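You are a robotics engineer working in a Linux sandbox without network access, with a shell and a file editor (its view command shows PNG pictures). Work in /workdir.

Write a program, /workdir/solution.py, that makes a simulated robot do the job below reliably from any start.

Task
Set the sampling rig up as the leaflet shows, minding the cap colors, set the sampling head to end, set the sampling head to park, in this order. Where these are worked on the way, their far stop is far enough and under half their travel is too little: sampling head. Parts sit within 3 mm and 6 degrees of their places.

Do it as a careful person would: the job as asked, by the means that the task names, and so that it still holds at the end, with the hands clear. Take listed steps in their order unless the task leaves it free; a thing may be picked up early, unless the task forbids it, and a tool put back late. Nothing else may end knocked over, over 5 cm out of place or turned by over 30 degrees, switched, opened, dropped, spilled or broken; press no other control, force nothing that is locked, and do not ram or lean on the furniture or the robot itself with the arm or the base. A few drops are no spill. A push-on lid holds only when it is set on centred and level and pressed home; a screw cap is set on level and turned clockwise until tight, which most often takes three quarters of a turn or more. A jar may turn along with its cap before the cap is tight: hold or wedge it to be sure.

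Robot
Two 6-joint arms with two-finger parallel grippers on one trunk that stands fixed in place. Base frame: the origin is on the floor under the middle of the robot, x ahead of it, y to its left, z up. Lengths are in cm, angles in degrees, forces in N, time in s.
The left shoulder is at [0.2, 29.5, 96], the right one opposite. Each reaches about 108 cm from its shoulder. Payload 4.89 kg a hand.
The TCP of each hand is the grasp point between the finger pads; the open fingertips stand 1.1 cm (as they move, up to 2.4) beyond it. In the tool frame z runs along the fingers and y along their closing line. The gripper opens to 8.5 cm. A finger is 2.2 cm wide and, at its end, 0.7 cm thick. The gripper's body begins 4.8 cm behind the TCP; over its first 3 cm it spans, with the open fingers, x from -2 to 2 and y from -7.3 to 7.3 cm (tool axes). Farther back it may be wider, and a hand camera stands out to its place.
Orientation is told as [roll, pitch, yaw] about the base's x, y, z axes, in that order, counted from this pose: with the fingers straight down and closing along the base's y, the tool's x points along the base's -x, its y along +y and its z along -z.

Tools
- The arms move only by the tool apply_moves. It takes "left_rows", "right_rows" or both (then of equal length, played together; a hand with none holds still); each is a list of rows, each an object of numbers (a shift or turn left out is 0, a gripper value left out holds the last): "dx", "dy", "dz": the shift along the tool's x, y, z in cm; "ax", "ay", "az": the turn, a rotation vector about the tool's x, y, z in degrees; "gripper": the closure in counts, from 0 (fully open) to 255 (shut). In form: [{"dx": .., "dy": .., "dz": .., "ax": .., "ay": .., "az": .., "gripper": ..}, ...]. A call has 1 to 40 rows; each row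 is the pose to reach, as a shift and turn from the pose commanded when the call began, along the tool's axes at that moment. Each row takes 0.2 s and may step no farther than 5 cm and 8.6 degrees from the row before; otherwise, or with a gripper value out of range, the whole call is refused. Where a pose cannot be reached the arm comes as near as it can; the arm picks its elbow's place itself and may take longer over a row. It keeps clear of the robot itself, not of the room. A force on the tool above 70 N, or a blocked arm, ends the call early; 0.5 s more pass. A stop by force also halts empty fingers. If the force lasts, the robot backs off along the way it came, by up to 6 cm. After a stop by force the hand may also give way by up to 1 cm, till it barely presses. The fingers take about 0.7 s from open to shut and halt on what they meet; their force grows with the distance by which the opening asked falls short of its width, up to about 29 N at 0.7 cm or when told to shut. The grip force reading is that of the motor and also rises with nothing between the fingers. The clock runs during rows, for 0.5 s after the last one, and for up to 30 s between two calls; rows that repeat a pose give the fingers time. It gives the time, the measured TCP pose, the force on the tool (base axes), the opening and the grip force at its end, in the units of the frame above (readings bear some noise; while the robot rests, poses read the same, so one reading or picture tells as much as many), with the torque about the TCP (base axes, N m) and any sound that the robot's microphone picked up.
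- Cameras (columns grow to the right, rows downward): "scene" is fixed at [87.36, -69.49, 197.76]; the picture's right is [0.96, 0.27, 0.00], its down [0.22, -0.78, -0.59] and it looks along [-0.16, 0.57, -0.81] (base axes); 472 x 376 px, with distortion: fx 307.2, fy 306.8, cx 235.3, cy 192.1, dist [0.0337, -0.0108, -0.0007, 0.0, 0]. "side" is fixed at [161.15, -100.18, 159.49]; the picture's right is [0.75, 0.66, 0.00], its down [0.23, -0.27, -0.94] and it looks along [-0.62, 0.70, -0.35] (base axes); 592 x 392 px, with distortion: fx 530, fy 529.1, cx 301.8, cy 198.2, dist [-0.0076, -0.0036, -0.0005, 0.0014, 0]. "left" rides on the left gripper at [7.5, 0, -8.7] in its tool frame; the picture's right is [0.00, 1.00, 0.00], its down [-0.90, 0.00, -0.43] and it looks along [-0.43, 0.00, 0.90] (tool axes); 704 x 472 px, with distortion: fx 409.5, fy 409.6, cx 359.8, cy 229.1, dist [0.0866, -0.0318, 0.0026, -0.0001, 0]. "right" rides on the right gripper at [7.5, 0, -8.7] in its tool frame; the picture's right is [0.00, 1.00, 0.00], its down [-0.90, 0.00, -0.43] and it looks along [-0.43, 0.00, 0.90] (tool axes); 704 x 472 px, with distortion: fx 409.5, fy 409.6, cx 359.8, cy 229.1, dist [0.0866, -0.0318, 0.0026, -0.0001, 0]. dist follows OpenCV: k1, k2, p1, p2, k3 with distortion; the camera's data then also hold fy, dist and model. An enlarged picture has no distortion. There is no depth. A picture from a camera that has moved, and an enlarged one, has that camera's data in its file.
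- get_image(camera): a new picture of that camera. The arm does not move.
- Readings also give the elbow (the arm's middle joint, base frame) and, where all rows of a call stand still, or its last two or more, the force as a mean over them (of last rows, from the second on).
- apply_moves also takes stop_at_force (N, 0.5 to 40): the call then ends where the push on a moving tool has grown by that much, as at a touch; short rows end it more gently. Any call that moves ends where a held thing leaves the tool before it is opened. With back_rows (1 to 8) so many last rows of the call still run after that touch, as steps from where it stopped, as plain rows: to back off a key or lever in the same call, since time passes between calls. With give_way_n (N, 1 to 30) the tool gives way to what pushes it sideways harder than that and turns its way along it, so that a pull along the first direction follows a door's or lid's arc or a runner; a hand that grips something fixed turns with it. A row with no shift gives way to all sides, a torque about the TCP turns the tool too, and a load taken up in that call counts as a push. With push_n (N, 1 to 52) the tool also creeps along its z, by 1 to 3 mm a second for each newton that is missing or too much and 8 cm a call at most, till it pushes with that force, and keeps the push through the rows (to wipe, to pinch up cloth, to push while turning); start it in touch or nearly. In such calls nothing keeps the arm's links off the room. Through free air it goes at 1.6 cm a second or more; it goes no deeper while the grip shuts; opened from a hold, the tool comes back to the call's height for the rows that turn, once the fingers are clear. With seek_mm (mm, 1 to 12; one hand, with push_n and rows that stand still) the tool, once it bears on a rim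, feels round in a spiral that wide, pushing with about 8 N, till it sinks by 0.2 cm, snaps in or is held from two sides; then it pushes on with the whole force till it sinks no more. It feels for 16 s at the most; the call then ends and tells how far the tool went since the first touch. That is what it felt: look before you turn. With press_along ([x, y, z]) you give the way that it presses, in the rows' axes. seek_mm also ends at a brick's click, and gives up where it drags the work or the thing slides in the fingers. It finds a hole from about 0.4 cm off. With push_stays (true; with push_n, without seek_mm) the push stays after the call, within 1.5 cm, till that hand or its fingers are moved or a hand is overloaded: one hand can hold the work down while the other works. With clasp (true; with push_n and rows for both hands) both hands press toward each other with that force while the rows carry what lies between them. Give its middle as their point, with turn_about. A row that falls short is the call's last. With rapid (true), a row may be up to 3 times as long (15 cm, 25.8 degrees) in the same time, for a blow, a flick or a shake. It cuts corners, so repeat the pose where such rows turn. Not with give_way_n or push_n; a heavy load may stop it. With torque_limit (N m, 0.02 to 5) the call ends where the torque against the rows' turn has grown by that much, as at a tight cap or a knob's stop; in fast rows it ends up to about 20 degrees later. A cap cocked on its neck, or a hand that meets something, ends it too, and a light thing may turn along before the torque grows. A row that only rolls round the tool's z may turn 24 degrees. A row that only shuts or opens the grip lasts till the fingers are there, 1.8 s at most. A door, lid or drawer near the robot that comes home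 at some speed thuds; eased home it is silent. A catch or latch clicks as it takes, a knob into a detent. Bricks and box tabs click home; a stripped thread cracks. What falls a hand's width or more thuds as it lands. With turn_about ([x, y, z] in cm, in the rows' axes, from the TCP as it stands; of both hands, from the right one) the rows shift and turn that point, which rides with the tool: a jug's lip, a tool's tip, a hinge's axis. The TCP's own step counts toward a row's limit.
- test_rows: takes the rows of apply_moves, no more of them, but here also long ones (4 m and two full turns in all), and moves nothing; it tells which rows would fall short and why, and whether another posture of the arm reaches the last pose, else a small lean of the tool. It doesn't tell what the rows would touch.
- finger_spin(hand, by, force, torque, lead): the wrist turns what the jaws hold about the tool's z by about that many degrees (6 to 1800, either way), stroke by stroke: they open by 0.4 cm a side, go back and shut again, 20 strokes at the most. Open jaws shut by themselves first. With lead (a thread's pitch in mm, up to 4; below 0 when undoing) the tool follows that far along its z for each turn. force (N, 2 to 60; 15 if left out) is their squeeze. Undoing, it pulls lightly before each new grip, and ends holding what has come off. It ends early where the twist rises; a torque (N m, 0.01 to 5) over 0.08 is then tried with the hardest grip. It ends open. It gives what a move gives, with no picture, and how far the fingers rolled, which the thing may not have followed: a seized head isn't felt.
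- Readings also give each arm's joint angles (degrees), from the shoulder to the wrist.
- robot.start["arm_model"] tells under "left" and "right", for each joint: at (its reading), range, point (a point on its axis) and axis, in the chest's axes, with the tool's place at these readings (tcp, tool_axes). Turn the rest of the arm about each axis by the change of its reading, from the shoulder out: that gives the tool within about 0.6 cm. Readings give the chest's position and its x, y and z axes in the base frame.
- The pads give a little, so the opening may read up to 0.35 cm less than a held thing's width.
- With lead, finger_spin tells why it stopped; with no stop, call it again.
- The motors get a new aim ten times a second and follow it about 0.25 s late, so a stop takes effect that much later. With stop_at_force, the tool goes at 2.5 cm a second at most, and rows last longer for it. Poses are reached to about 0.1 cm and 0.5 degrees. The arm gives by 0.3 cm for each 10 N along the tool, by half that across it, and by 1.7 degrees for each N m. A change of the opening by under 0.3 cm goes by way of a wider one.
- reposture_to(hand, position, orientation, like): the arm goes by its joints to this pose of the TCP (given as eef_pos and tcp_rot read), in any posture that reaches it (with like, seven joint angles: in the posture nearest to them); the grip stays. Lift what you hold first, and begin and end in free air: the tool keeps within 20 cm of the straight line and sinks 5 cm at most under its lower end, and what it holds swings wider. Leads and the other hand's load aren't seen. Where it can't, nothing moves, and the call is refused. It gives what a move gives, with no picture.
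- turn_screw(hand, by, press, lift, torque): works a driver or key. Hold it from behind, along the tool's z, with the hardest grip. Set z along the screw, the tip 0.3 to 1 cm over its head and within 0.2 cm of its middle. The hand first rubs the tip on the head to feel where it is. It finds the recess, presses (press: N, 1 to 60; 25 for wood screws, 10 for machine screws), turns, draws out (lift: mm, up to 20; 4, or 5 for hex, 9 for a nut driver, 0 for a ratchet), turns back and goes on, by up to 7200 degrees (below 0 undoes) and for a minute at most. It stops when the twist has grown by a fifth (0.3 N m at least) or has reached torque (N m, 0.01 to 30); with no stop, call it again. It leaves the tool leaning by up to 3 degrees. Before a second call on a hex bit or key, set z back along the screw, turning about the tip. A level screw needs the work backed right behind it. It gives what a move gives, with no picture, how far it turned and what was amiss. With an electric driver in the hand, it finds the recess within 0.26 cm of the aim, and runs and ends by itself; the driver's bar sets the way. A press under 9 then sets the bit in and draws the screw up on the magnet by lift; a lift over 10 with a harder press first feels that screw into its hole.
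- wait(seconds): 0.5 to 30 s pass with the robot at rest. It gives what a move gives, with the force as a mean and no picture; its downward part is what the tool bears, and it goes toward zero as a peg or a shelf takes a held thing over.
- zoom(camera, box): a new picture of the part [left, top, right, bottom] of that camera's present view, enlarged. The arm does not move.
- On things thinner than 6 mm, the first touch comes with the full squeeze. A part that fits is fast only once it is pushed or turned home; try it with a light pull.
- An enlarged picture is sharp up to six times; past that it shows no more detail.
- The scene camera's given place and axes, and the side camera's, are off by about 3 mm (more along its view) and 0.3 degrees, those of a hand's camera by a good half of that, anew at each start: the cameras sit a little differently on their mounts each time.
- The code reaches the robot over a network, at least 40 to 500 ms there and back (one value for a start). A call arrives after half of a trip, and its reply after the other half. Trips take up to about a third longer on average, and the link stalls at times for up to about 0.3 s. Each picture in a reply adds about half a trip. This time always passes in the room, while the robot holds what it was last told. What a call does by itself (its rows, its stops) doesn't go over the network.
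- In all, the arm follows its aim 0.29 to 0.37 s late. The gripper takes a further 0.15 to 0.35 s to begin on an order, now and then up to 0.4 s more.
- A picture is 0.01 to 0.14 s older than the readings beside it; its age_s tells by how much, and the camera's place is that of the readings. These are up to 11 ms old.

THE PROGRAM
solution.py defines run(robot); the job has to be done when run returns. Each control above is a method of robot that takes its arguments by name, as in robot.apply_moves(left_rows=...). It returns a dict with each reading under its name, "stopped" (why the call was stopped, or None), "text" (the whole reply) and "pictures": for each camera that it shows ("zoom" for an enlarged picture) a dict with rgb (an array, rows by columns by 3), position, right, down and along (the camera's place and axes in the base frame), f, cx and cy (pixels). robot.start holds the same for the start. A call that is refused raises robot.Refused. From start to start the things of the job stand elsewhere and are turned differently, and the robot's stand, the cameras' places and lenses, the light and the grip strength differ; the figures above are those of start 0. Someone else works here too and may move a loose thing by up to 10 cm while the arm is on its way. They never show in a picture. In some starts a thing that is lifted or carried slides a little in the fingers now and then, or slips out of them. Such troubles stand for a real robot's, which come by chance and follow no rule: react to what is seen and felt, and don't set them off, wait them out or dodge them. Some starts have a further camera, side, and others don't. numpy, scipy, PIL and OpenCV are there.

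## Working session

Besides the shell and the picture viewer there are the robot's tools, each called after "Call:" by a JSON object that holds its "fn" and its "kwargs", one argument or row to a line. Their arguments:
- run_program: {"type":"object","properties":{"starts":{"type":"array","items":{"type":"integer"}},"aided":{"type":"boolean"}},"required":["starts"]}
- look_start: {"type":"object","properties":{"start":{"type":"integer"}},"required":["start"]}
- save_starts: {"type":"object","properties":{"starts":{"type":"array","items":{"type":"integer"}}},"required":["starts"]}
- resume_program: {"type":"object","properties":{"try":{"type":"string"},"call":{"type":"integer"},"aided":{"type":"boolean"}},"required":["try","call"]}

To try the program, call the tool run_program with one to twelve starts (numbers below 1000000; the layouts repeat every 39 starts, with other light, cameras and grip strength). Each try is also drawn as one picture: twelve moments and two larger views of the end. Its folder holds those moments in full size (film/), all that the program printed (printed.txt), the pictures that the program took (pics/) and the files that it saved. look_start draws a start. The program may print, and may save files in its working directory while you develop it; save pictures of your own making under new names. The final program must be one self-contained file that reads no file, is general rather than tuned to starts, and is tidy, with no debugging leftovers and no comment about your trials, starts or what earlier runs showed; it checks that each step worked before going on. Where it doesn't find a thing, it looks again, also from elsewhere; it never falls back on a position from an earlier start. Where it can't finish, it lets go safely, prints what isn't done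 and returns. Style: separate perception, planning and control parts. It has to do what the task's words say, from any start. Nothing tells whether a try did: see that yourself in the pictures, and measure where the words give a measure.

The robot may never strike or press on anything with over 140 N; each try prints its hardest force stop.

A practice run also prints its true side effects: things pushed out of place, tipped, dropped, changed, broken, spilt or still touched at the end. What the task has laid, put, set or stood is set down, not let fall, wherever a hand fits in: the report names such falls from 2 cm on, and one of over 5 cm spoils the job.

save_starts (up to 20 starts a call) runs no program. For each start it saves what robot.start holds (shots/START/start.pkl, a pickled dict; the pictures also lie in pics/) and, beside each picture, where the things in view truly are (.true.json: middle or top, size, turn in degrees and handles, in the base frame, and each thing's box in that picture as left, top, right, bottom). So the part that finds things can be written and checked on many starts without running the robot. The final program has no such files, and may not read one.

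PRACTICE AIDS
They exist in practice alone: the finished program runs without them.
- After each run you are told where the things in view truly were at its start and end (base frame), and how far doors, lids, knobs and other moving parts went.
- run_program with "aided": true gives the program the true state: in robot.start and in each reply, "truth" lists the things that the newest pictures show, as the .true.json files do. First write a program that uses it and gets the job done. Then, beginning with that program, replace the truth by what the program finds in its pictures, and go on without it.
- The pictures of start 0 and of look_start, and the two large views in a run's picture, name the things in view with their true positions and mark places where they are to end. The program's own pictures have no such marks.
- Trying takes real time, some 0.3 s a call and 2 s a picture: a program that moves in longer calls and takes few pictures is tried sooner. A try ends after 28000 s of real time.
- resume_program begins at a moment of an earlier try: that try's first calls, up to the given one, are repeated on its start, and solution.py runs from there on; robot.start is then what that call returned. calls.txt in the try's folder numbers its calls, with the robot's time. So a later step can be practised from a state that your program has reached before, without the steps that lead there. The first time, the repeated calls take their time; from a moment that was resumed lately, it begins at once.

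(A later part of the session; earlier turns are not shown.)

```bash
cd /workdir; cat src/a_geometry.py src/b_shapes.py src/c_views.py
```

```text
import base64
import itertools
import lzma
from dataclasses import dataclass, field
from functools import cache, cached_property

import cv2
import numpy as np
from scipy import ndimage, optimize
from scipy.spatial.transform import Rotation, Slerp

# =====================================================================================
# Geometry (cm, degrees; a pose is a 4 x 4 matrix)
# =====================================================================================

UP = np.array([0.0, 0.0, 1.0])
TOOL_DOWN = np.diag([-1.0, 1.0, -1.0])
OTHER = {"left": "right", "right": "left"}


def unit(v):
    v = np.asarray(v, float)
    return v / np.maximum(np.linalg.norm(v, axis=-1, keepdims=True), 1e-12)


def dot(a, b):
    return np.sum(a * b, axis=-1)


def turn(rotvec):
    return Rotation.from_rotvec(np.array(rotvec, float), degrees=True).as_matrix()


def turn_of(R):
    return Rotation.from_matrix(np.array(R, float)).as_rotvec(degrees=True)


def heading(azimuth):
    a = np.radians(azimuth)
    return np.stack([np.cos(a), np.sin(a), 0 * a], axis=-1)


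def azimuth_of(v):
    return np.degrees(np.arctan2(v[..., 1], v[..., 0]))


def angle_between(a, b):
    return np.degrees(np.arccos(np.clip(dot(unit(a), unit(b)), -1, 1)))


def pose(p=(0, 0, 0), R=None):
    p, R = np.asarray(p, float), np.eye(3) if R is None else np.asarray(R, float)
    T = np.zeros(np.broadcast_shapes(p.shape[:-1], R.shape[:-2]) + (4, 4))
    T[..., :3, :3], T[..., :3, 3], T[..., 3, 3] = R, p, 1.0
    return T


def inverse(T):
    Rt = np.swapaxes(T[..., :3, :3], -1, -2)
    return pose(-(Rt @ T[..., :3, 3:])[..., 0], Rt)


def apply(T, points):
    """Points (n, 3) or one point, carried by a pose or by each of many poses."""
    points = np.asarray(points, float)
    if points.ndim == 1:
        return T[..., :3, :3] @ points + T[..., :3, 3]
    return points @ np.swapaxes(T[..., :3, :3], -1, -2) + T[..., None, :3, 3]


def shifted(T, by):
    return pose(T[..., :3, 3] + by, T[..., :3, :3])


def nudged(T, step):
    """The pose shifted by step[:3] and turned by step[3:], both in its own axes."""
    return T @ pose(step[:3], turn(step[3:]))


def frame_along(p, z, x_hint=(1.0, 0.0, 0.0)):
    z = unit(z)
    y = np.cross(z, x_hint)
    y = unit(y if np.linalg.norm(y) > 1e-3 else np.cross(z, [0.0, 1.0, 0.0]))
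    return pose(p, np.stack([np.cross(y, z), y, z], axis=-1))


def signed_angle(a, b, axis):
    return np.degrees(np.arctan2(dot(np.cross(a, b), axis), dot(a, b) - dot(a, axis) * dot(b, axis)))


def wrap(angle, middle=0.0):
    return (angle - middle + 180.0) % 360.0 - 180.0 + middle


class Kinematics:
    """Closed-form kinematics of one arm, in the elbow and wrist posture that it starts in."""

    def __init__(self, start, side):
        model = start["arm_model"][side]
        joints = [i for i, (low, high) in enumerate(model["range"]) if high > low]
        chest = pose(start["chest position"], np.array(start["chest axes"], float).T)
        points = apply(chest, np.array(model["point"], float)[joints])
        axes = unit(np.array(model["axis"], float)[joints] @ chest[:3, :3].T)
        tool = chest @ pose(model["tcp"], np.array(model["tool_axes"], float).T)
        self.joints = joints
        self.at = np.array(model["at"], float)[joints]
        self.range = np.array(model["range"], float)[joints]
        self.base = np.array([points[0, 0], points[0, 1], points[1, 2]])
        self.hand = dot(tool[:3, 3] - points[4], tool[:3, 2])
        wrist = tool[:3, 3] - self.hand * tool[:3, 2]
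        across = np.cross(UP, unit(np.cross(axes[1], UP)))
        across *= np.sign(dot(np.cross(across, UP), wrist - self.base))
        self.offset = dot(wrist - self.base, across)
        self.link_offsets = dot(points[1:4] - self.base, across)
        flat = points[1:4] - np.outer(self.link_offsets, across)
        self.upper, self.fore = np.linalg.norm(np.diff(flat, axis=0), axis=1)
        stub = np.cross(tool[:3, 2], across)
        self.stub = dot(wrist - flat[2], unit(stub))
        self.signs = np.sign([axes[0, 2], *dot(axes[1:4], across), dot(axes[4], stub), dot(axes[5], tool[:3, 2])])
        self.zero = self._solve(tool)[0]

    def _solve(self, T):
        z = T[..., :3, 2]
        wrist = T[..., :3, 3] - self.hand * z
        d = wrist - self.base
        pan = azimuth_of(d) - np.degrees(np.arcsin(np.clip(self.offset / np.hypot(d[..., 0], d[..., 1]), -1, 1)))
        out, across = heading(pan), heading(pan + 90)
        stub = unit(np.cross(z, across))
        knuckle = wrist - self.stub * stub
        r, h = dot(knuckle - self.base, out), knuckle[..., 2] - self.base[2]
        span = np.hypot(r, h)
        bend = np.arccos(np.clip((span**2 - self.upper**2 - self.fore**2) / (2 * self.upper * self.fore), -1, 1))
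        lift = np.arctan2(r, h) - np.arctan2(self.fore * np.sin(bend), self.upper + self.fore * np.cos(bend))
        pitch = signed_angle(UP, stub, across) - np.degrees(lift + bend)
        raw = np.stack([pan, np.degrees(lift), np.degrees(bend), pitch,
                        signed_angle(across, z, stub), signed_angle(stub, T[..., :3, 0], z)], axis=-1)
        elbow = self.base + self.upper * (np.sin(lift)[..., None] * out + np.cos(lift)[..., None] * UP)
        forearm_end = knuckle - (self.offset - self.link_offsets[2]) * across
        chain = np.stack([self.base + self.link_offsets[0] * across, elbow + self.link_offsets[0] * across,
                          elbow + self.link_offsets[2] * across, forearm_end, knuckle, wrist,
                          T[..., :3, 3] - 14.0 * z], axis=-2)
        return raw, chain, np.minimum(self.upper + self.fore - span - 0.7, np.hypot(d[..., 0], d[..., 1]) - 24)

    def solve(self, T):
        """Joint angles, points along the links, and the room left to the arm's limits (< 0: out of reach)."""
        raw, chain, spare = self._solve(T)
        q = wrap(self.at + self.signs * (raw - self.zero), self.range.mean(axis=1))
        to_limit = np.minimum(q - self.range[:, 0], self.range[:, 1] - q)
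        to_limit[..., 2] = self.range[2, 1] - q[..., 2]
        to_singular = 90 - np.abs(np.abs(raw[..., 4]) - 90)
        room = np.minimum(spare, np.minimum(to_limit.min(axis=-1) - 4, to_singular - 17) / 4)
        return q, chain, room

    def forward(self, q):
        pan, lift, bend, pitch, swing, roll = np.moveaxis(self.zero + self.signs * (np.asarray(q) - self.at), -1, 0)
        out, across = heading(pan), heading(pan + 90)

        def slope(angle):
            return np.sin(np.radians(angle))[..., None] * out + np.cos(np.radians(angle))[..., None] * UP

        def swung(v, axis, angle):
            return np.cos(np.radians(angle))[..., None] * v + np.sin(np.radians(angle))[..., None] * np.cross(axis, v)

        stub = slope(lift + bend + pitch)
        z = swung(across, stub, swing)
        x = swung(stub, z, roll)
        p = (self.base + self.offset * across + self.upper * slope(lift) + self.fore * slope(lift + bend)
             + self.stub * stub + self.hand * z)
        return pose(p, np.stack([x, np.cross(z, x), z], axis=-1))
from a_geometry import *  # build: drop

# =====================================================================================
# Shapes of the hand, the rig and the parts
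# =====================================================================================


@dataclass
class Solid:
    """A box or an upright cylinder, with its half sizes, about the origin of pose T."""
    name: str
    T: np.ndarray
    half: np.ndarray
    round: bool = False

    def carried(self, T, name=None):
        return Solid(name or self.name, T @ self.T, self.half, self.round)

    def distance(self, points):
        q = np.abs((points - self.T[:3, 3]) @ self.T[:3, :3])
        if self.round:
            q = np.stack([np.hypot(q[..., 0], q[..., 1]) - self.half[0], q[..., 2] - self.half[2]], axis=-1)
        else:
            q = q - self.half
        return np.linalg.norm(np.maximum(q, 0), axis=-1) + np.minimum(q.max(axis=-1), 0)

    def entry(self, eye, rays):
        """How far each ray from the eye goes before it enters the solid; infinity where it misses."""
        start, rays = (eye - self.T[:3, 3]) @ self.T[:3, :3], rays @ self.T[:3, :3] + 1e-12
        near, far = (-start - np.sign(rays) * self.half) / rays, (-start + np.sign(rays) * self.half) / rays
        enter, leave = near.max(axis=-1), far.min(axis=-1)
        if self.round:
            a, b = dot(rays[..., :2], rays[..., :2]), rays[..., :2] @ start[:2]
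            square = b * b - a * (start[:2] @ start[:2] - self.half[0] ** 2)
            root = np.sqrt(np.maximum(square, 0))
            enter = np.where(square > 0, np.maximum(near[..., 2], (-b - root) / a), np.inf)
            leave = np.minimum(far[..., 2], (-b + root) / a)
        return np.where((enter < leave) & (leave > 0), enter, np.inf)

    def corners(self):
        """Points whose convex hull is the solid."""
        if self.round:
            return apply(self.T, np.vstack([circle(self.half[0], z) for z in (-self.half[2], self.half[2])]))
        return apply(self.T, np.array(list(itertools.product(*zip(-self.half, self.half)))))


def circle(radius, z, centre=(0.0, 0.0), count=32):
    return heading(np.arange(count) * 360.0 / count) * radius + [centre[0], centre[1], z]


def box(name, x, y, z):
    spans = np.array([x, y, z], float)
    return Solid(name, pose(spans.mean(axis=1)), np.ptp(spans, axis=1) / 2)


def cylinder(name, radius, z, centre=(0.0, 0.0)):
    return Solid(name, pose([*centre, np.mean(z)]), np.array([radius, radius, np.ptp(z) / 2]), True)


# --- The hand, in tool axes ---

FULL_GAP = 8.5
CAMERA_MOUNT = pose([7.5, 0.0, -8.73], turn([0, -25.45, 0]) @ turn([0, 0, 90]))


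def fingertip(gap):
    """How far the fingertips stand beyond the TCP at this opening."""
    return np.sqrt(5.75**2 - (gap / 2 - 0.57) ** 2) - 3.3


def beads(start, end, radius, spacing):
    count = int(np.ceil(np.linalg.norm(np.subtract(end, start)) / spacing)) + 1
    return np.column_stack([np.linspace(start, end, count), np.full(count, radius)])


def lattice(x, y, z, radius=0.0):
    return np.array([(*p, radius) for p in itertools.product(x, y, z)])


def finger_balls(gap):
    """Both fingers with their links, as rows of x, y, z, radius."""
    h, tip = gap / 2, fingertip(gap)
    crank = np.radians(46 * (1 - gap / FULL_GAP))
    knuckle = (3.06 + 3.15 * np.cos(crank) + 0.61 * np.sin(crank), -8.35 + 3.15 * np.sin(crank) - 0.61 * np.cos(crank))
    one = np.vstack(
        [lattice(np.linspace(-1.1, 1.1, 5), [h, h + 0.72], tip - np.array([0, 0.6, 1.2, 2.0, 2.9, 3.75])),
         lattice([-0.8, 0, 0.8], [h + 1.4], tip - np.array([0.6, 1.3, 2.1, 2.9, 3.6])),
         lattice([-0.8, 0, 0.8], [h + 0.9, h + 1.8], [tip - 4.4], 0.65)]
        + [beads((x, h + 2.75, tip - 5.0), (x, *knuckle), 0.68, 0.9) for x in (-0.5, 0.5)]
        + [beads((x, h + 0.9, tip - 5.2), (x, 1.3, -7.7), 0.65, 1.0) for x in (-1.35, 1.35)])
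    return np.vstack([one, one * [1, -1, 1, 1]])


HAND_BODY = np.vstack([
    beads((0, -0.8, -6.7), (0, 0.8, -6.7), 2.0, 0.8), beads((0, -2.6, -8.5), (0, 2.6, -8.5), 2.0, 1.3),
    np.column_stack([circle(3.0, -10.7, count=12), np.full(12, 0.9)]), beads((0, 0, -12.3), (0, 0, -19), 4.0, 2.3),
    lattice([-4.9, -3.7], [-1.0, 1.0], [-8.9, -10.3, -11.7], 0.9),
    beads((3.7, 0, -12.5), (7, 0, -11), 0.8, 1.2), lattice([8.15], [-0.5, 0.5], [-10.1], 2.2)])
ROUGH_HAND = np.array([[0, -4, -4, 4], [0, 4, -4, 4], [0, 0, 1, 4.5], [0, 0, -11, 5.5], [8, 0, -10, 3]], float)
LINK_RADII = (7.0, 6.5, 5.8, 5.5, 5.5, 4.5)


def hand_balls(gap):
    return np.vstack([finger_balls(gap), HAND_BODY])


def link_balls(chain):
    """Balls along the arm's links, for the chains of Kinematics.solve."""
    out = []
    for k, (radius, count) in enumerate(zip(LINK_RADII, (8, 3, 9, 4, 4, 3))):
        share = np.linspace(0.15 if k == 0 else 0, 1.3 if k in (3, 4) else 1, count)[:, None]
        centres = chain[..., k, None, :] * (1 - share) + chain[..., k + 1, None, :] * share
        out.append(np.concatenate([centres, np.full(centres.shape[:-1] + (1,), radius)], axis=-1))
    return np.concatenate(out, axis=-2)


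ROBOT_SOLIDS = [cylinder("robot", 4, (70, 150), (-3, 0)), box("robot", (-12, 8), (-14, 14), (148, 170)),
                box("robot", (-12, 17), (-54, 54), (60, 81))]

# --- The stage: origin in the middle of the plate's top, x toward the gantry, y toward PARK ---

BENCH_HEIGHT, PLATE_HEIGHT = 90.7, 1.4
BLOCK_SEAT = (-4.0, -11.8)
CUP_SEATS = {"wash": (-4.0, 5.0), "waste": (-4.0, 0.2)}
LABELS = {"park": (3.5, 16.2), "end": (3.5, -16.2)}
RING_RADIUS, RING_HEIGHT, STOP_HEIGHT = 2.05, 0.92, 0.88
RINGS = [cylinder("ring", RING_RADIUS, (0, RING_HEIGHT), seat) for seat in CUP_SEATS.values()]
STOPS = [solid.carried(pose([*BLOCK_SEAT, 0], turn([0, 0, half_turn])))
         for half_turn in (0, 180)
         for solid in (box("stop", (2.07, 2.75), (5.2, 6.8), (0, STOP_HEIGHT)),
                       box("stop", (2.07, 2.75), (-6.8, -5.2), (0, STOP_HEIGHT)),
                       box("stop", (-1.2, 1.2), (7.57, 8.25), (0, STOP_HEIGHT)))]
LABEL_HALF = (1.0, 2.5)
PLATE = box("plate", (-10, 10), (-23, 23), (-PLATE_HEIGHT, 0))
GANTRY = [box("gantry", (6.6, 9.1), (-22.5, 22.5), (13.6, 16.2))] + [
    solid for s in (-1, 1) for solid in (box("gantry", (7, 9.1), (20.4 * s, 22.6 * s), (0, 16.2)),
                                         box("gantry", (5.2, 10), (19.8 * s, 23 * s), (0, 0.7)))]

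# --- The head: origin in the middle of its top, axes as the stage's ---

HEAD_PARK, HEAD_TRAVEL, HEAD_HEIGHT = 16.2, 32.4, 16.0
HEAD_BODY = box("head", (-5.45, 5.0), (-4.7, 4.7), (-3.0, 0))
KNOB = cylinder("knob", 1.0, (1.4, 3.7), (8.0, 0))
HEAD_SOLIDS = [HEAD_BODY, box("head", (5.0, 10.5), (-2.9, 2.9), (-2.6, 0.6)), KNOB]
POCKETS = ((1.25, 2.8), (1.25, -2.8))
POCKET_DEPTH = 2.5
SYRINGE_HOLE = (-4.0, 0.0)

# --- The parts board: origin under its middle on the bench, y toward the stage ---

BOARD = box("board", (-10, 10), (-11.5, 11.5), (0, 0.6))
SLEEVE = cylinder("sleeve", 1.1, (0.6, 10.6), (6.6, -8.8))
BOARD_RACKS = [box("rack", (-3.05, 0), (-6.6, 10.8), (0.6, 1.9)), box("rack", (4.45, 8.7), (1.25, 10.7), (0.6, 1.9)),
               cylinder("rack", 1.95, (0.6, 1.2), (6.6, -2.4)), cylinder("rack", 1.95, (0.6, 1.2), (-6.6, -8.9))]
BENCH = [box("bench", (-15, 90), (-40, 125), (-30, 0)), box("apparatus", (22, 90), (5, 125), (0, 14)),
         box("apparatus", (27, 90), (55, 125), (0, 120))]

# --- The leaflet: origin in the middle of its foot, x up the page, y to its left, z out of it ---

LEAFLET_BY_BOARD = pose([-6.8, 83.2, 0], turn([0, -60, 0]))
LEAFLET_SOLIDS = [box("leaflet", (0, 30.6), (-21.2, 21.2), (-0.6, 0)),
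                  box("leaflet", (0, 26), (-21.2, 21.2), (-12, 0))]


# --- The parts: origin in the middle of the foot, z up ---


@dataclass
class Kind:
    """sections: the part's convex pieces and its openings (flat discs), each named by its class in the label maps."""
    name: str
    height: float
    width: float
    sections: list

    @property
    def middle(self):
        return self.height / 2 * UP


CAP_COLOURS = ("red", "yellow", "green", "blue", "white")
WELL_PITCH, WELL_DEPTH = 2.9, 2.0
WELLS = [(0.0, WELL_PITCH * k) for k in (2, 1, 0, -1, -2)]
HUB_HEIGHT = 9.8
KINDS = {kind.name: kind for kind in (
    [Kind(f"{colour} vial", 4.7, 1.5,
          [cylinder(f"{colour} cap", 0.74, (3.6, 4.7)), cylinder("vial body", 0.72, (0.04, 3.6))])
     for colour in CAP_COLOURS]
    + [Kind(f"{colour} cup", 4.2, 3.2,
            [cylinder(f"{colour} cup", 1.6, (0.08, 4.2)), cylinder("mouth", 1.29, (4.2, 4.21))])
       for colour in ("cream", "orange")]
    + [Kind("rinse vial", 6.2, 2.8, [cylinder("black cap", 1.38, (4.9, 6.2)), cylinder("rinse body", 1.36, (0.05, 4.9))]),
       Kind("block", 2.6, 4.0, [box("block", (-2, 2), (-7.5, 7.5), (0, 2.6))]
            + [cylinder("well", 0.9, (2.6, 2.61), well) for well in WELLS]),
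       Kind("syringe", 12.7, 2.2, [cylinder("hub", 1.1, (HUB_HEIGHT, 11.4)), cylinder("plunger", 0.58, (12.4, 12.7)),
                                   cylinder("barrel", 0.5, (3.9, HUB_HEIGHT)), cylinder("needle", 0.1, (0, 3.9))])])}
CLASSES = (["nothing"] + [f"{colour} cap" for colour in CAP_COLOURS]
           + ["vial body", "black cap", "rinse body", "cream cup", "orange cup", "mouth", "block", "well",
              "hub", "plunger", "barrel", "needle", "plug"])
from b_shapes import *  # build: drop

# =====================================================================================
# Perception: pictures, and fitting solids to their outlines
# =====================================================================================


class View:
    """An undistorted picture with the pose of its camera (x right, y down, z along)."""

    def __init__(self, picture, camera, gap=FULL_GAP):
        self.camera = camera
        self.f, self.centre = float(picture["f"]), np.array([picture["cx"], picture["cy"]], float) - 0.5
        self.rgb = np.ascontiguousarray(picture["rgb"])
        if np.any(picture.get("dist", 0)):
            def matrix(fx, fy):
                return np.array([[fx, 0, self.centre[0]], [0, fy, self.centre[1]], [0, 0, 1]])
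            dist, lens = np.array(picture["dist"], float), matrix(self.f, picture.get("fy", self.f))
            self.f *= max(1.0, 1.0 + dist[0] + dist[1])
            maps = cv2.initUndistortRectifyMap(lens, dist, None, matrix(self.f, self.f), self.rgb.shape[1::-1], cv2.CV_32FC1)
            self.rgb = cv2.remap(self.rgb, *maps, cv2.INTER_CUBIC, borderMode=cv2.BORDER_REPLICATE)
        axes = np.stack([picture["right"], picture["down"], picture["along"]], axis=1)
        self.reported = pose(picture["position"], Rotation.from_matrix(axes).as_matrix())
        self.T = self.reported
        self.size = np.array(self.rgb.shape[1::-1])
        self.gap = gap

    @property
    def eye(self):
        return self.T[:3, 3]

    def project(self, points, T=None):
        T = self.T if T is None else T
        local = (np.asarray(points, float) - T[:3, 3]) @ T[:3, :3]
        return self.centre + self.f * local[..., :2] / np.maximum(local[..., 2:], 0.5)

    def rays(self, uv):
        xy = (np.asarray(uv, float) - self.centre) / self.f
        return unit(np.concatenate([xy, np.ones_like(xy[..., :1])], axis=-1) @ self.T[:3, :3].T)

    def scale_at(self, point):
        """Pixels to the cm."""
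        return self.f / max(dot(point - self.eye, self.T[:3, 2]), 0.5)

    def inside(self, uv, margin=2):
        return np.all((uv >= margin) & (uv <= self.size - 1 - margin), axis=-1)

    @cached_property
    def fingers(self):
        """The pixels that the hand's own fingers cover."""
        mask = np.zeros(self.rgb.shape[:2], np.uint8)
        balls = finger_balls(self.gap)
        balls = balls[balls[:, 2] > -6.5]
        surface = (balls[:, None, :3] + balls[:, None, 3:] * np.vstack([np.eye(3), -np.eye(3)])).reshape(2, -1, 3)
        for finger in self.project(apply(self.reported @ inverse(CAMERA_MOUNT), surface)):
            cv2.fillConvexPoly(mask, cv2.convexHull(np.round(finger).astype(np.int32)), 1)
        return mask > 0

    def rectified(self, T, x, y):
        """The picture laid on the plane z = 0 of pose T, on the grid x (rows) by y (columns), and where it is seen."""
        grid = np.stack(np.broadcast_arrays(x[:, None], y[None, :], 0.0), axis=-1)
        uv = self.project(grid @ T[:3, :3].T + T[:3, 3]).astype(np.float32)
        return cv2.remap(self.rgb, uv[..., 0], uv[..., 1], cv2.INTER_LINEAR), self.inside(uv)


def sample(image, uv):
    uv = np.asarray(uv, float)
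    return ndimage.map_coordinates(image, [uv[..., 1], uv[..., 0]], order=1, mode="nearest")


def outline(view, corners, T, spacing=2.5):
    """Points (in the solid's own axes) along the outline of a convex solid, and their outward normals in the picture."""
    uv = view.project(apply(T, corners))
    order = cv2.convexHull(uv.astype(np.float32), clockwise=False, returnPoints=False)[:, 0]
    order = np.append(order, order[0])
    steps = np.diff(uv[order], axis=0)
    run = np.concatenate([[0.0], np.cumsum(np.linalg.norm(steps, axis=1))])
    at = (np.arange(np.clip(int(run[-1] / spacing), 8, 160)) + 0.5)
    at *= run[-1] / len(at)
    side = np.clip(np.searchsorted(run, at) - 1, 0, len(steps) - 1)
    share = ((at - run[side]) / np.maximum(np.diff(run)[side], 1e-9))[:, None]
    points = corners[order[side]] * (1 - share) + corners[order[side + 1]] * share
    return points, unit(steps[side][:, ::-1] * [1, -1])


def find_edges(image, uv, normals, reach):
    """Where the image falls most steeply going outward: the offset (pixels) and the height of that step."""
    along = np.arange(-np.ceil(reach) - 2, np.ceil(reach) + 2.1, 0.5)
    profile = sample(image, uv[:, None] + along[:, None] * normals[:, None])
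    fall = -ndimage.gaussian_filter1d(profile, 1.6, axis=1, order=1)
    nearness = np.exp(-0.5 * (along / (1.5 * reach)) ** 2)
    best = 4 + np.argmax((fall * nearness)[:, 4:-4], axis=1)
    rows = np.arange(len(uv))
    before, peak, after = (fall[rows, best + k] for k in (-1, 0, 1))
    fraction = np.clip(0.5 * (before - after) / np.minimum(before - 2 * peak + after, -1e-9), -1, 1)
    return along[best] + 0.5 * fraction, profile[rows, best - 4] - profile[rows, best + 4]


@dataclass
class Marks:
    """Outline points of a solid, with the lines in one picture on which they were found."""
    view: View
    points: np.ndarray
    normals: np.ndarray
    found: np.ndarray
    sought: int

    def misfit(self, T, camera=None):
        return dot(self.view.project(apply(T, self.points), camera) - self.found, self.normals)


def mark_edges(view, image, points, normals, T, reach, least_step):
    uv = view.project(apply(T, points))
    offset, step = find_edges(image, uv, normals, reach)
    seen = view.inside(uv, reach + 2)
    keep = seen & (step > least_step)
    return Marks(view, points[keep], normals[keep], (uv + offset[:, None] * normals)[keep], int(seen.sum()))


def robust_solve(misfit, count, prior, width=1.0):
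    """Least squares that sets outliers aside. prior(x) gives further residuals that are always believed."""
    x = np.zeros(count)
    for _ in range(6):
        r, p = misfit(x), prior(x)
        columns = [x + 1e-3 * e for e in np.eye(count)]
        J = np.stack([misfit(c) - r for c in columns], axis=1) / 1e-3
        P = np.stack([prior(c) - p for c in columns], axis=1) / 1e-3
        w = 1 / (1 + (r / width) ** 2)
        information = J.T @ (w[:, None] * J) + P.T @ P + 1e-6 * np.eye(count)
        x = x - np.linalg.solve(information, J.T @ (w * r) + P.T @ p)
    return x, information
```

```bash
cd /workdir; cat src/d_rig.py src/e_parts.py
```

```text
from c_views import *  # build: drop

# =====================================================================================
# Perception: the stage, its head, the parts board and the leaflet
# =====================================================================================

MAP_STEP = 0.25
MAP_X, MAP_Y = np.arange(10, 115, MAP_STEP), np.arange(-95, 115, MAP_STEP)


def tints(rgb):
    """How red, green and blue each pixel is, whatever its brightness."""
    r, g, b = np.moveaxis(rgb.astype(np.float32), -1, 0)
    total = r + g + b + 30
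    return (r - np.maximum(g, b)) / total, (g - np.maximum(r, b)) / total, (b - r) / total


def on_map(layer, points):
    return sample(layer, (points[..., 1::-1] - [MAP_Y[0], MAP_X[0]]) / MAP_STEP)


def map_peaks(layer, count, apart, least):
    peaks = np.argwhere((layer == ndimage.maximum_filter(layer, int(apart / MAP_STEP))) & (layer > least))
    peaks = peaks[np.argsort(-layer[tuple(peaks.T)])[:count]]
    return np.column_stack([MAP_X[peaks[:, 0]], MAP_Y[peaks[:, 1]], np.zeros(len(peaks))])


def level_step(T, step):
    """The pose shifted by step[:3] and turned about the vertical by step[3]."""
    return nudged(T, [*step[:3], 0, 0, step[3]])


def stage_features():
    """The corners of each dark thing on the white plate. The stops are bevelled toward the block."""
    labels = [np.array([(x + a * LABEL_HALF[0], y + b * LABEL_HALF[1], 0) for a in (-1, 1) for b in (-1, 1)])
              for x, y in LABELS.values()]
    stops = []
    for stop in STOPS:
        corners = stop.corners()
        thin = int(np.argmin(stop.half[:2]))
        outward = np.eye(3)[thin] * np.sign(stop.T[thin, 3] - BLOCK_SEAT[thin])
        bevelled = (dot(corners - stop.T[:3, 3], outward) < 0) & (corners[:, 2] > 0.1)
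        stops.append(np.vstack([corners[~bevelled], corners[bevelled] + 0.25 * outward, corners[bevelled] - 0.25 * UP]))
    return labels + [ring.corners() for ring in RINGS] + stops


def stage_maps(views):
    """Plan views of the bench: the best evidence from any picture for red, green, dark marks and bare white."""
    maps = np.zeros((4, len(MAP_X), len(MAP_Y)), np.float32)
    for view in views:
        plan, seen = view.rectified(pose((BENCH_HEIGHT + PLATE_HEIGHT) * UP), MAP_X, MAP_Y)
        red, green, blue = tints(cv2.GaussianBlur(plan, (0, 0), 2.0))
        light = plan.min(axis=-1).astype(np.float32)
        ground = cv2.morphologyEx(light, cv2.MORPH_CLOSE, np.ones((9, 9)))
        white = np.clip(ground / np.percentile(light[seen], 97) * 3 - 1.2, 0, 1) if seen.any() else 0 * light
        dark = 1 - light / (ground + 1)
        bare = white * np.clip(1 - 5 * cv2.blur(dark, (5, 5)), 0, 1) * np.clip(2 - np.abs(blue) / 0.06, 0, 1)
        maps = np.maximum(maps, seen * np.clip([red / 0.2, green / 0.08, 1.6 * dark * white, bare], 0, 1.5))
    return maps


def find_stage(views):
    """The stage's pose, guessed from its labels, rings and stops and then fitted; None if it is not seen."""
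    red, green, dark, bare = stage_maps(views)
    marks = np.vstack([circle(1.85, 0, seat, 12) for seat in CUP_SEATS.values()] + [[s.T[:3, 3]] * 3 for s in STOPS])
    blank = np.vstack([lattice([-0.2, 6.5], np.arange(-20, 21, 4.0), [0]), lattice([-4], [-16, -12, -8, 10, 14, 18], [0])])
    turns = turn(np.arange(0, 360, 1.0)[:, None] * UP)
    guesses = []
    for label, layer in (("end", red), ("park", green)):
        for spot in map_peaks(cv2.GaussianBlur(layer, (0, 0), 3.0), 40, 3.0, 0.3):
            T = pose(spot - turns @ [*LABELS[label], 0] + (BENCH_HEIGHT + PLATE_HEIGHT) * UP, turns)
            score = 2 * on_map(dark, apply(T, marks)).mean(axis=-1) + 2 * on_map(bare, apply(T, blank[:, :3])).mean(axis=-1)
            for name, tint in (("end", red), ("park", green)):
                spots = apply(T, np.array([[*LABELS[name], 0]]) + np.outer([-1.6, 0, 1.6, -4.5, 4.5], [0, 1, 0]))
                values = np.minimum(on_map(tint, spots), 1)
                score += values[:, :3].mean(axis=-1) - 0.5 * values[:, 3:].mean(axis=-1)
            guesses.append((score.max(), T[np.argmax(score)]))
    fits = [fit_stage(views, T, (1.0, 0.6, 0.35)) for _, T in sorted(guesses, key=lambda g: -g[0])[:3]]
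    best = max(fits, key=lambda fit: fit.features, default=None)
    return best.T if best and best.features >= 6 else None


@dataclass
class StageFit:
    T: np.ndarray
    features: int
    mounts: dict


def fit_stage(views, T, reaches, mounts=None):
    """Fits the stage to the edges of its features. With mounts, the hand cameras' mounting errors are fitted too."""
    features, sides = stage_features(), list(mounts or {})
    images = [-view.rgb.min(axis=-1).astype(np.float32) / np.percentile(view.rgb, 90) for view in views]
    errors = np.array([mounts[side] for side in sides]).reshape(-1, 6)

    def cameras(change):
        offsets = {side: nudged(np.eye(4), error) for side, error in zip(sides, errors + change.reshape(-1, 6))}
        return {id(view): view.reported @ offsets[view.camera] if view.camera in offsets else view.T for view in views}

    def misfit(x):
        moved, placed = level_step(T, x), cameras(x[5:])
        return np.concatenate([m.misfit(moved, placed[id(m.view)]) for m in marks]) + x[4]

    def prior(x):
        height = T[2, 3] + x[2] - BENCH_HEIGHT - PLATE_HEIGHT
        return np.concatenate([x[:5] * [0.5, 0.5, 0.5, 0.5, 10], [5 * height], 20 * (errors.ravel() + x[5:])])

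    for reach in reaches:
        marks = []
        for view, image in zip(views, images):
            for corners in features:
                if view.inside(view.project(apply(T, corners)), 6).all():
                    pixels = max(2.0, reach * view.scale_at(apply(T, corners[0])))
                    found = mark_edges(view, image, *outline(view, corners, T, 3.0), T, pixels, 0.2)
                    if len(found.points) > 0.6 * found.sought:
                        marks.append(found)
        if not marks:
            return StageFit(T, 0, mounts)
        x, _ = robust_solve(misfit, 5 + errors.size, prior, max(0.7, 2 * reach))
        placed = cameras(x[5:])
        for view in views:
            view.T = placed[id(view)]
        T, errors = level_step(T, x), errors + x[5:].reshape(-1, 6)
    matched = sum(np.sum(np.abs(m.misfit(T)) < 1.0) > 0.6 * m.sought for m in marks)
    return StageFit(T, int(matched), dict(zip(sides, errors)))


def find_board(views, stage):
    """The pose of the blue parts board; None if it is not seen."""
    total, count = np.zeros((2, len(MAP_X), len(MAP_Y)), np.float32)
    for view in views:
        plan, seen = view.rectified(pose((BENCH_HEIGHT + 0.6) * UP), MAP_X, MAP_Y)
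        total += seen * np.clip(tints(plan)[2] / 0.1, -1, 1)
        count += seen
    blue = cv2.GaussianBlur(total / np.maximum(count, 1), (0, 0), 2.0)
    rim = [outline_of_box(BOARD.half[:2] + grow) for grow in (-1.0, 1.0)]
    guesses = []
    for spot in map_peaks(cv2.blur(blue, (72, 72)), 6, 12.0, 0.1):
        shifts = lattice(*[np.arange(-6, 6.1, 0.5)] * 2, [BENCH_HEIGHT])[:, :3]
        T = pose(spot + shifts[:, None], turn(np.arange(0, 180, 2.0)[:, None] * UP)).reshape(-1, 4, 4)
        score = on_map(blue, apply(T, rim[0])).mean(axis=-1) - on_map(blue, apply(T, rim[1])).mean(axis=-1)
        guesses.append((score.max(), T[np.argmax(score)]))
    score, T = max(guesses, key=lambda g: g[0], default=(0, None))
    if score < 0.7:
        return None
    if apply(inverse(T), stage[:3, 3])[1] < 0:
        T = level_step(T, [0, 0, 0, 180])
    return fit_board(views, shifted(T, (stage[2, 3] - PLATE_HEIGHT - T[2, 3]) * UP), (0.9, 0.5, 0.3))


def outline_of_box(half, count=8):
    along = np.linspace(-0.9, 0.9, count)
    return np.array([(*(np.array(p) * half), 0) for s in (-1, 1) for t in along for p in ((s, t), (t, s))])


def fit_board(views, T, reaches):
    images = [tints(view.rgb)[2] for view in views]
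    for reach in reaches:
        marks = [mark_edges(view, image, *outline(view, BOARD.corners(), T, 4.0), T,
                            max(2.0, reach * view.scale_at(T[:3, 3])), 0.12) for view, image in zip(views, images)]
        x, _ = robust_solve(lambda x: np.concatenate([m.misfit(level_step(T, [*x[:2], 0, x[2]])) for m in marks]),
                            3, lambda x: x)
        T = level_step(T, [*x[:2], 0, x[2]])
    return T
from d_rig import *  # build: drop
from z_weights import WEIGHTS  # build: drop

# =====================================================================================
# Perception: the loose parts
# =====================================================================================

LAYERS = [("down", 3, 16), ("conv", 16, 16), ("down", 16, 32), ("conv", 32, 32), ("down", 32, 32), ("conv", 32, 32),
          ("down", 32, 32), ("conv", 32, 32), ("conv", 32, 32), ("up", 32, 32), ("conv", 32, 32), ("up", 32, 32),
          ("conv", 32, 32), ("up", 32, 16), ("conv", 16, 32), ("out", 32, len(CLASSES))]
OPENINGS = ("mouth", "well")
LARGEST_SCALE = 27.0


@cache
def network():
    """Matrix and bias of each layer. WEIGHTS holds, for each, the columns' scales, the bias and the rounded matrix."""
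    data, at, layers = lzma.decompress(base64.b85decode("".join(WEIGHTS.split()))), 0, []
    for kind, inputs, outputs in LAYERS:
        rows, columns = inputs * {"down": 4, "conv": 9}.get(kind, 1), outputs * (4 if kind == "up" else 1)
        scale, bias = np.frombuffer(data, np.float16, 2 * columns, at).astype(np.float32).reshape(2, columns)
        layers.append((np.frombuffer(data, np.int8, rows * columns, at + 4 * columns).reshape(rows, columns) * scale, bias))
        at += (4 + rows) * columns
    return layers


def classify(rgb, white):
    """The probability of each class at every second pixel, by a small U-shaped convolutional network."""
    height, width = rgb.shape[:2]
    x = np.pad((np.sqrt(rgb / np.float32(white)) - 0.7) * 4, ((0, -height % 16), (0, -width % 16), (0, 0)), mode="edge")
    skips = []
    for (kind, inputs, outputs), (matrix, bias) in zip(LAYERS, network()):
        h, w = x.shape[:2]
        if kind == "down":
            skips.append(x)
            x = np.maximum(x.reshape(h // 2, 2, w // 2, -1).swapaxes(1, 2).reshape(h // 2, w // 2, -1) @ matrix + bias, 0)
        elif kind == "conv":
            padded = np.pad(x, ((1, 1), (1, 1), (0, 0)))
            rows = np.concatenate([padded[:, k:k + w] for k in range(3)], axis=-1)
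            total = sum(rows[k:k + h] @ part for k, part in enumerate(np.split(matrix, 3)))
            x = np.maximum(total + bias + (x if inputs == outputs else 0), 0)
        elif kind == "up":
            x = (x @ matrix + bias).reshape(h, w, 2, -1).swapaxes(1, 2).reshape(2 * h, 2 * w, -1) + skips.pop()
        else:
            x = x @ matrix + bias
    x = np.exp(x - x.max(axis=-1, keepdims=True))[:height // 2, :width // 2]
    return x / x.sum(axis=-1, keepdims=True)


def label(view, focus):
    """Adds the class maps to a view, working at a size that suits things as far away as the focus."""
    size = 2 * np.round(view.size / 2 * min(1.0, LARGEST_SCALE / view.scale_at(focus))).astype(int)
    chances = classify(cv2.resize(view.rgb, tuple(size), interpolation=cv2.INTER_AREA), np.percentile(view.rgb, 85) + 10)
    view.labels = np.round(255 * np.moveaxis(chances, -1, 0)).astype(np.uint8)
    return view


def class_map(view, names):
    total = view.labels[[CLASSES.index(name) for name in set(names)]].sum(axis=0, dtype=np.float32) / 255
    return cv2.resize(total, tuple(view.size), interpolation=cv2.INTER_LINEAR)


def pick(image, uv):
    column, row = np.moveaxis(np.clip(np.round(uv), 0, np.array(image.shape[1::-1]) - 1).astype(int), -1, 0)
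    return image[row, column]


def in_sight(view, points, solids, slack=0.3):
    """Which points lie in the picture, hidden neither by the hand's fingers nor by the solids."""
    uv = view.project(points)
    seen = view.inside(uv) & ~pick(view.fingers, uv) & ((points - view.eye) @ view.T[:3, 2] > 1)
    rays, lengths = unit(points - view.eye), np.linalg.norm(points - view.eye, axis=-1)
    middle = points.reshape(-1, 3).mean(axis=0)
    spread, toward = np.linalg.norm(points - middle, axis=-1).max(), unit(middle - view.eye)
    for solid in solids:
        if np.linalg.norm(np.cross(solid.T[:3, 3] - view.eye, toward)) < spread + np.linalg.norm(solid.half):
            seen &= solid.entry(view.eye, rays) > lengths - slack
    return seen


@dataclass(eq=False)
class Part:
    """A loose part, with the views in which it was seen where it now is."""
    kind: Kind
    T: np.ndarray
    views: list = field(default_factory=list)

    @property
    def middle(self):
        return apply(self.T, self.kind.middle)

    def solids(self):
        return [section.carried(self.T, "part") for section in self.kind.sections if section.name not in OPENINGS]


def compare(kind, T, view, occluders):
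    """How well a part at T matches a view: the overlap of expected and seen classes (0 to 1), and the area in sight."""
    sections = [section.carried(T) for section in kind.sections]
    uv = view.project(np.vstack([section.corners() for section in sections]))
    scale = view.scale_at(apply(T, kind.middle))
    step = max(1.0, 0.08 * kind.width * scale)
    low, high = np.maximum(uv.min(axis=0), 0), np.minimum(uv.max(axis=0), view.size - 1)
    grid = np.stack(np.meshgrid(*[np.arange(a, b, step) for a, b in zip(low, high)]), axis=-1).reshape(-1, 2)
    if not len(grid):
        return 0.0, 0.0
    rays = view.rays(grid)
    entries = np.stack([section.entry(view.eye, rays) for section in sections])
    hit = np.isfinite(entries.min(axis=0))
    if not hit.any():
        return 0.0, 0.0
    seen = in_sight(view, view.eye + rays[hit] * entries.min(axis=0)[hit, None], occluders, 0.1)
    classes = np.array([CLASSES.index(section.name) for section in sections])[entries.argmin(axis=0)[hit][seen]]
    chances = pick(np.moveaxis(view.labels, 0, -1), (grid[hit][seen] + 0.5) * view.labels.shape[2] / view.size[0] - 0.5) / 255
    area = (step / scale) ** 2
    shares = [(chances[classes == c, c].mean(), np.sqrt(area * np.sum(classes == c))) for c in np.unique(classes)]
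    if not shares:
        return 0.0, 0.0
    return float(np.average(*np.array(shares).T[:1], weights=np.array(shares)[:, 1])), area * len(classes)


def agreement(kind, T, views, occluders):
    """The match over all views that show enough of the part, and how many do."""
    matches = [match for match, area in (compare(kind, T, view, occluders) for view in views) if area > 0.4 * kind.width**2]
    return (float(np.mean(matches)) if matches else 0.0), len(matches)


def part_marks(kind, T, view, occluders, reach):
    """The outlines of a part's sections as found in the class maps of one view."""
    marks, openings = [], [section.name for section in kind.sections if section.name in OPENINGS]
    bodies = [section for section in kind.sections if section.name not in OPENINGS]
    pixels = max(2.5, reach * view.scale_at(apply(T, kind.middle)))
    for section in kind.sections:
        if section.name in OPENINGS and dot(unit(view.eye - apply(T, section.T[:3, 3])), T[:3, 2]) < 0.3:
            continue
        points, normals = outline(view, section.corners(), T, 3.0)
        others = [body.carried(T) for body in bodies if body is not section and section.name not in OPENINGS]
        inward = apply(T, points + 0.08 * unit(section.T[:3, 3] - points))
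        keep = in_sight(view, apply(T, points), occluders) & in_sight(view, inward, others, 0.15)
        if keep.sum() > 2:
            image = class_map(view, [section.name] + openings)
            marks.append(mark_edges(view, image, points[keep], normals[keep], T, pixels, 0.3))
    return marks


def fit_part(kind, T, views, occluders, reaches, stiffness=None):
    """Fits a part's pose to its outlines. stiffness(T) gives residuals that hold the pose to what is known of it."""
    centre = pose(kind.middle)
    for reach in reaches:
        marks = [m for view in views for m in part_marks(kind, T, view, occluders, reach) if len(m.points)]
        if not marks:
            break

        def moved(x):
            return nudged(T @ centre, x) @ inverse(centre)

        def misfit(x):
            at = moved(x)
            return np.concatenate([m.misfit(at) for m in marks])

        def prior(x):
            return np.concatenate([x * [1, 1, 1, 0.1, 0.1, 0.1], stiffness(moved(x)) if stiffness else []])

        T = moved(robust_solve(misfit, 6, prior, max(1.0, 6 * reach))[0])
    return T


def standing_on(level):
    """A stiffness that keeps a part upright with its foot at this height."""
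    return lambda T: 3000 * np.array([T[0, 2], T[1, 2], 0.2 * (T[2, 3] - level)])


def held_like(expected, tool):
    """A stiffness that lets a held part slide and pivot between the pads, and hardly do anything else."""
    def stiffness(T):
        motion = inverse(tool) @ T @ inverse(expected) @ tool
        return np.concatenate([apply(motion, [0, 0, 1.5]) - [0, 0, 1.5], turn_of(motion[:3, :3])]) * [8, 60, 8, 6, 0.6, 6]
    return stiffness


def vote(views, names, points):
    """For each point, how surely the views show one of these classes there."""
    total, count = np.zeros((2, len(points)))
    for view in views:
        uv = view.project(points)
        seen = view.inside(uv) & ~pick(view.fingers, uv)
        total += seen * pick(class_map(view, names), uv)
        count += seen
    return np.where(total > 1.2, total / (count + 0.5), 0)


def spots(views, names, region, apart, count):
    """The likeliest places of such classes in a box, best first."""
    shape = np.ceil(region.half / 0.2).astype(int)
    points = apply(region.T, (np.indices(shape).reshape(3, -1).T + 0.5) / shape * 2 * region.half - region.half)
    score = ndimage.gaussian_filter(vote(views, names, points).reshape(shape) ** 2, apart / 1.6, mode="constant")
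    peaks = np.flatnonzero((score == ndimage.maximum_filter(score, 2 * int(apart / 0.8) + 1)) & (score > 0.03))
    return points[peaks[np.argsort(-score.ravel()[peaks])[:count]]]


def attitudes(kind):
    """Orientations in which to try a part first."""
    if kind.name == "block":
        leans = turn([[0, 0, 0], [12, 0, 0], [-12, 0, 0], [0, 14, 0], [0, -14, 0]])
        return (turn(np.arange(0, 180, 4.0)[:, None] * UP)[:, None] @ leans).reshape(-1, 3, 3)
    tilts = range(15, 181, 15) if kind.name != "syringe" else (15, 60, 75, 90)
    return turn([[0, 0, 0]] + [tilt * heading(azimuth) for tilt in tilts
                               for azimuth in np.linspace(0, 360, int(24 * np.sin(np.radians(tilt))) + 1, endpoint=False)])


def guess_poses(kind, spot, views, floor):
    """The best few poses that put the part's first section (the block: one of its wells) at the spot."""
    R = attitudes(kind)
    anchors = [section.T[:3, 3] for section in (kind.sections[1:] if kind.name == "block" else kind.sections[:1])]
    T = np.concatenate([pose(spot - R @ anchor, R) for anchor in anchors])
    bodies = [section for section in kind.sections if section.name not in OPENINGS]
    probes = np.vstack([(b.corners()[::4 if b.round else 1] - b.T[:3, 3]) * 0.75 + b.T[:3, 3] for b in bodies])
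    holes = np.array([s.T[:3, 3] for s in kind.sections if s.name in OPENINGS]).reshape(-1, 3)
    score = -0.3 * len(views) * np.maximum(floor - 0.3 - apply(T, probes)[..., 2].min(axis=1), 0)
    for view in views:
        score += pick(class_map(view, [s.name for s in kind.sections]), view.project(apply(T, probes))).mean(axis=1)
        if len(holes):
            facing = dot(unit(view.eye - spot), T[:, :3, 2]) > 0.2
            score += 0.5 * facing * (pick(class_map(view, OPENINGS), view.project(apply(T, holes))).mean(axis=1) - 0.3)
    return T[np.argsort(-score)[:3]]


def find_parts(kind, views, region, occluders, floor, known=()):
    """Parts of this kind in a box, other than the known ones: each with its match, best first."""
    names = {"block": ["well"]}.get(kind.name, [s.name for s in kind.sections[:1] + kind.sections[1:] if s.name == kind.sections[0].name or s.name in OPENINGS])
    found = []
    for spot in spots(views, names, region, min(kind.width, 2.4) if kind.name != "block" else 1.2, 4):
        if any(solid.distance(spot) < 0.3 for part in [*known, *(part for part, _ in found)] for solid in part.solids()):
            continue
        near = [view for view in views if view.inside(view.project(spot))]
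        if vote(near, names[:1], spot + circle(0.4 * kind.width, 0.3 * kind.height, count=8)).max() < 0.1 and "cup" in kind.name:
            continue
        tried = []
        for T in guess_poses(kind, spot, near, floor):
            T = fit_part(kind, T, near, occluders, (0.8, 0.4, 0.25))
            tried.append((*agreement(kind, T, near, occluders), T))
            if tried[-1][0] > 0.85:
                break
        match, count, T = max(tried, key=lambda t: t[0])
        if match > 0.5 and count >= 2:
            found.append((Part(kind, T, near), match))
    return sorted(found, key=lambda f: -f[1])
```

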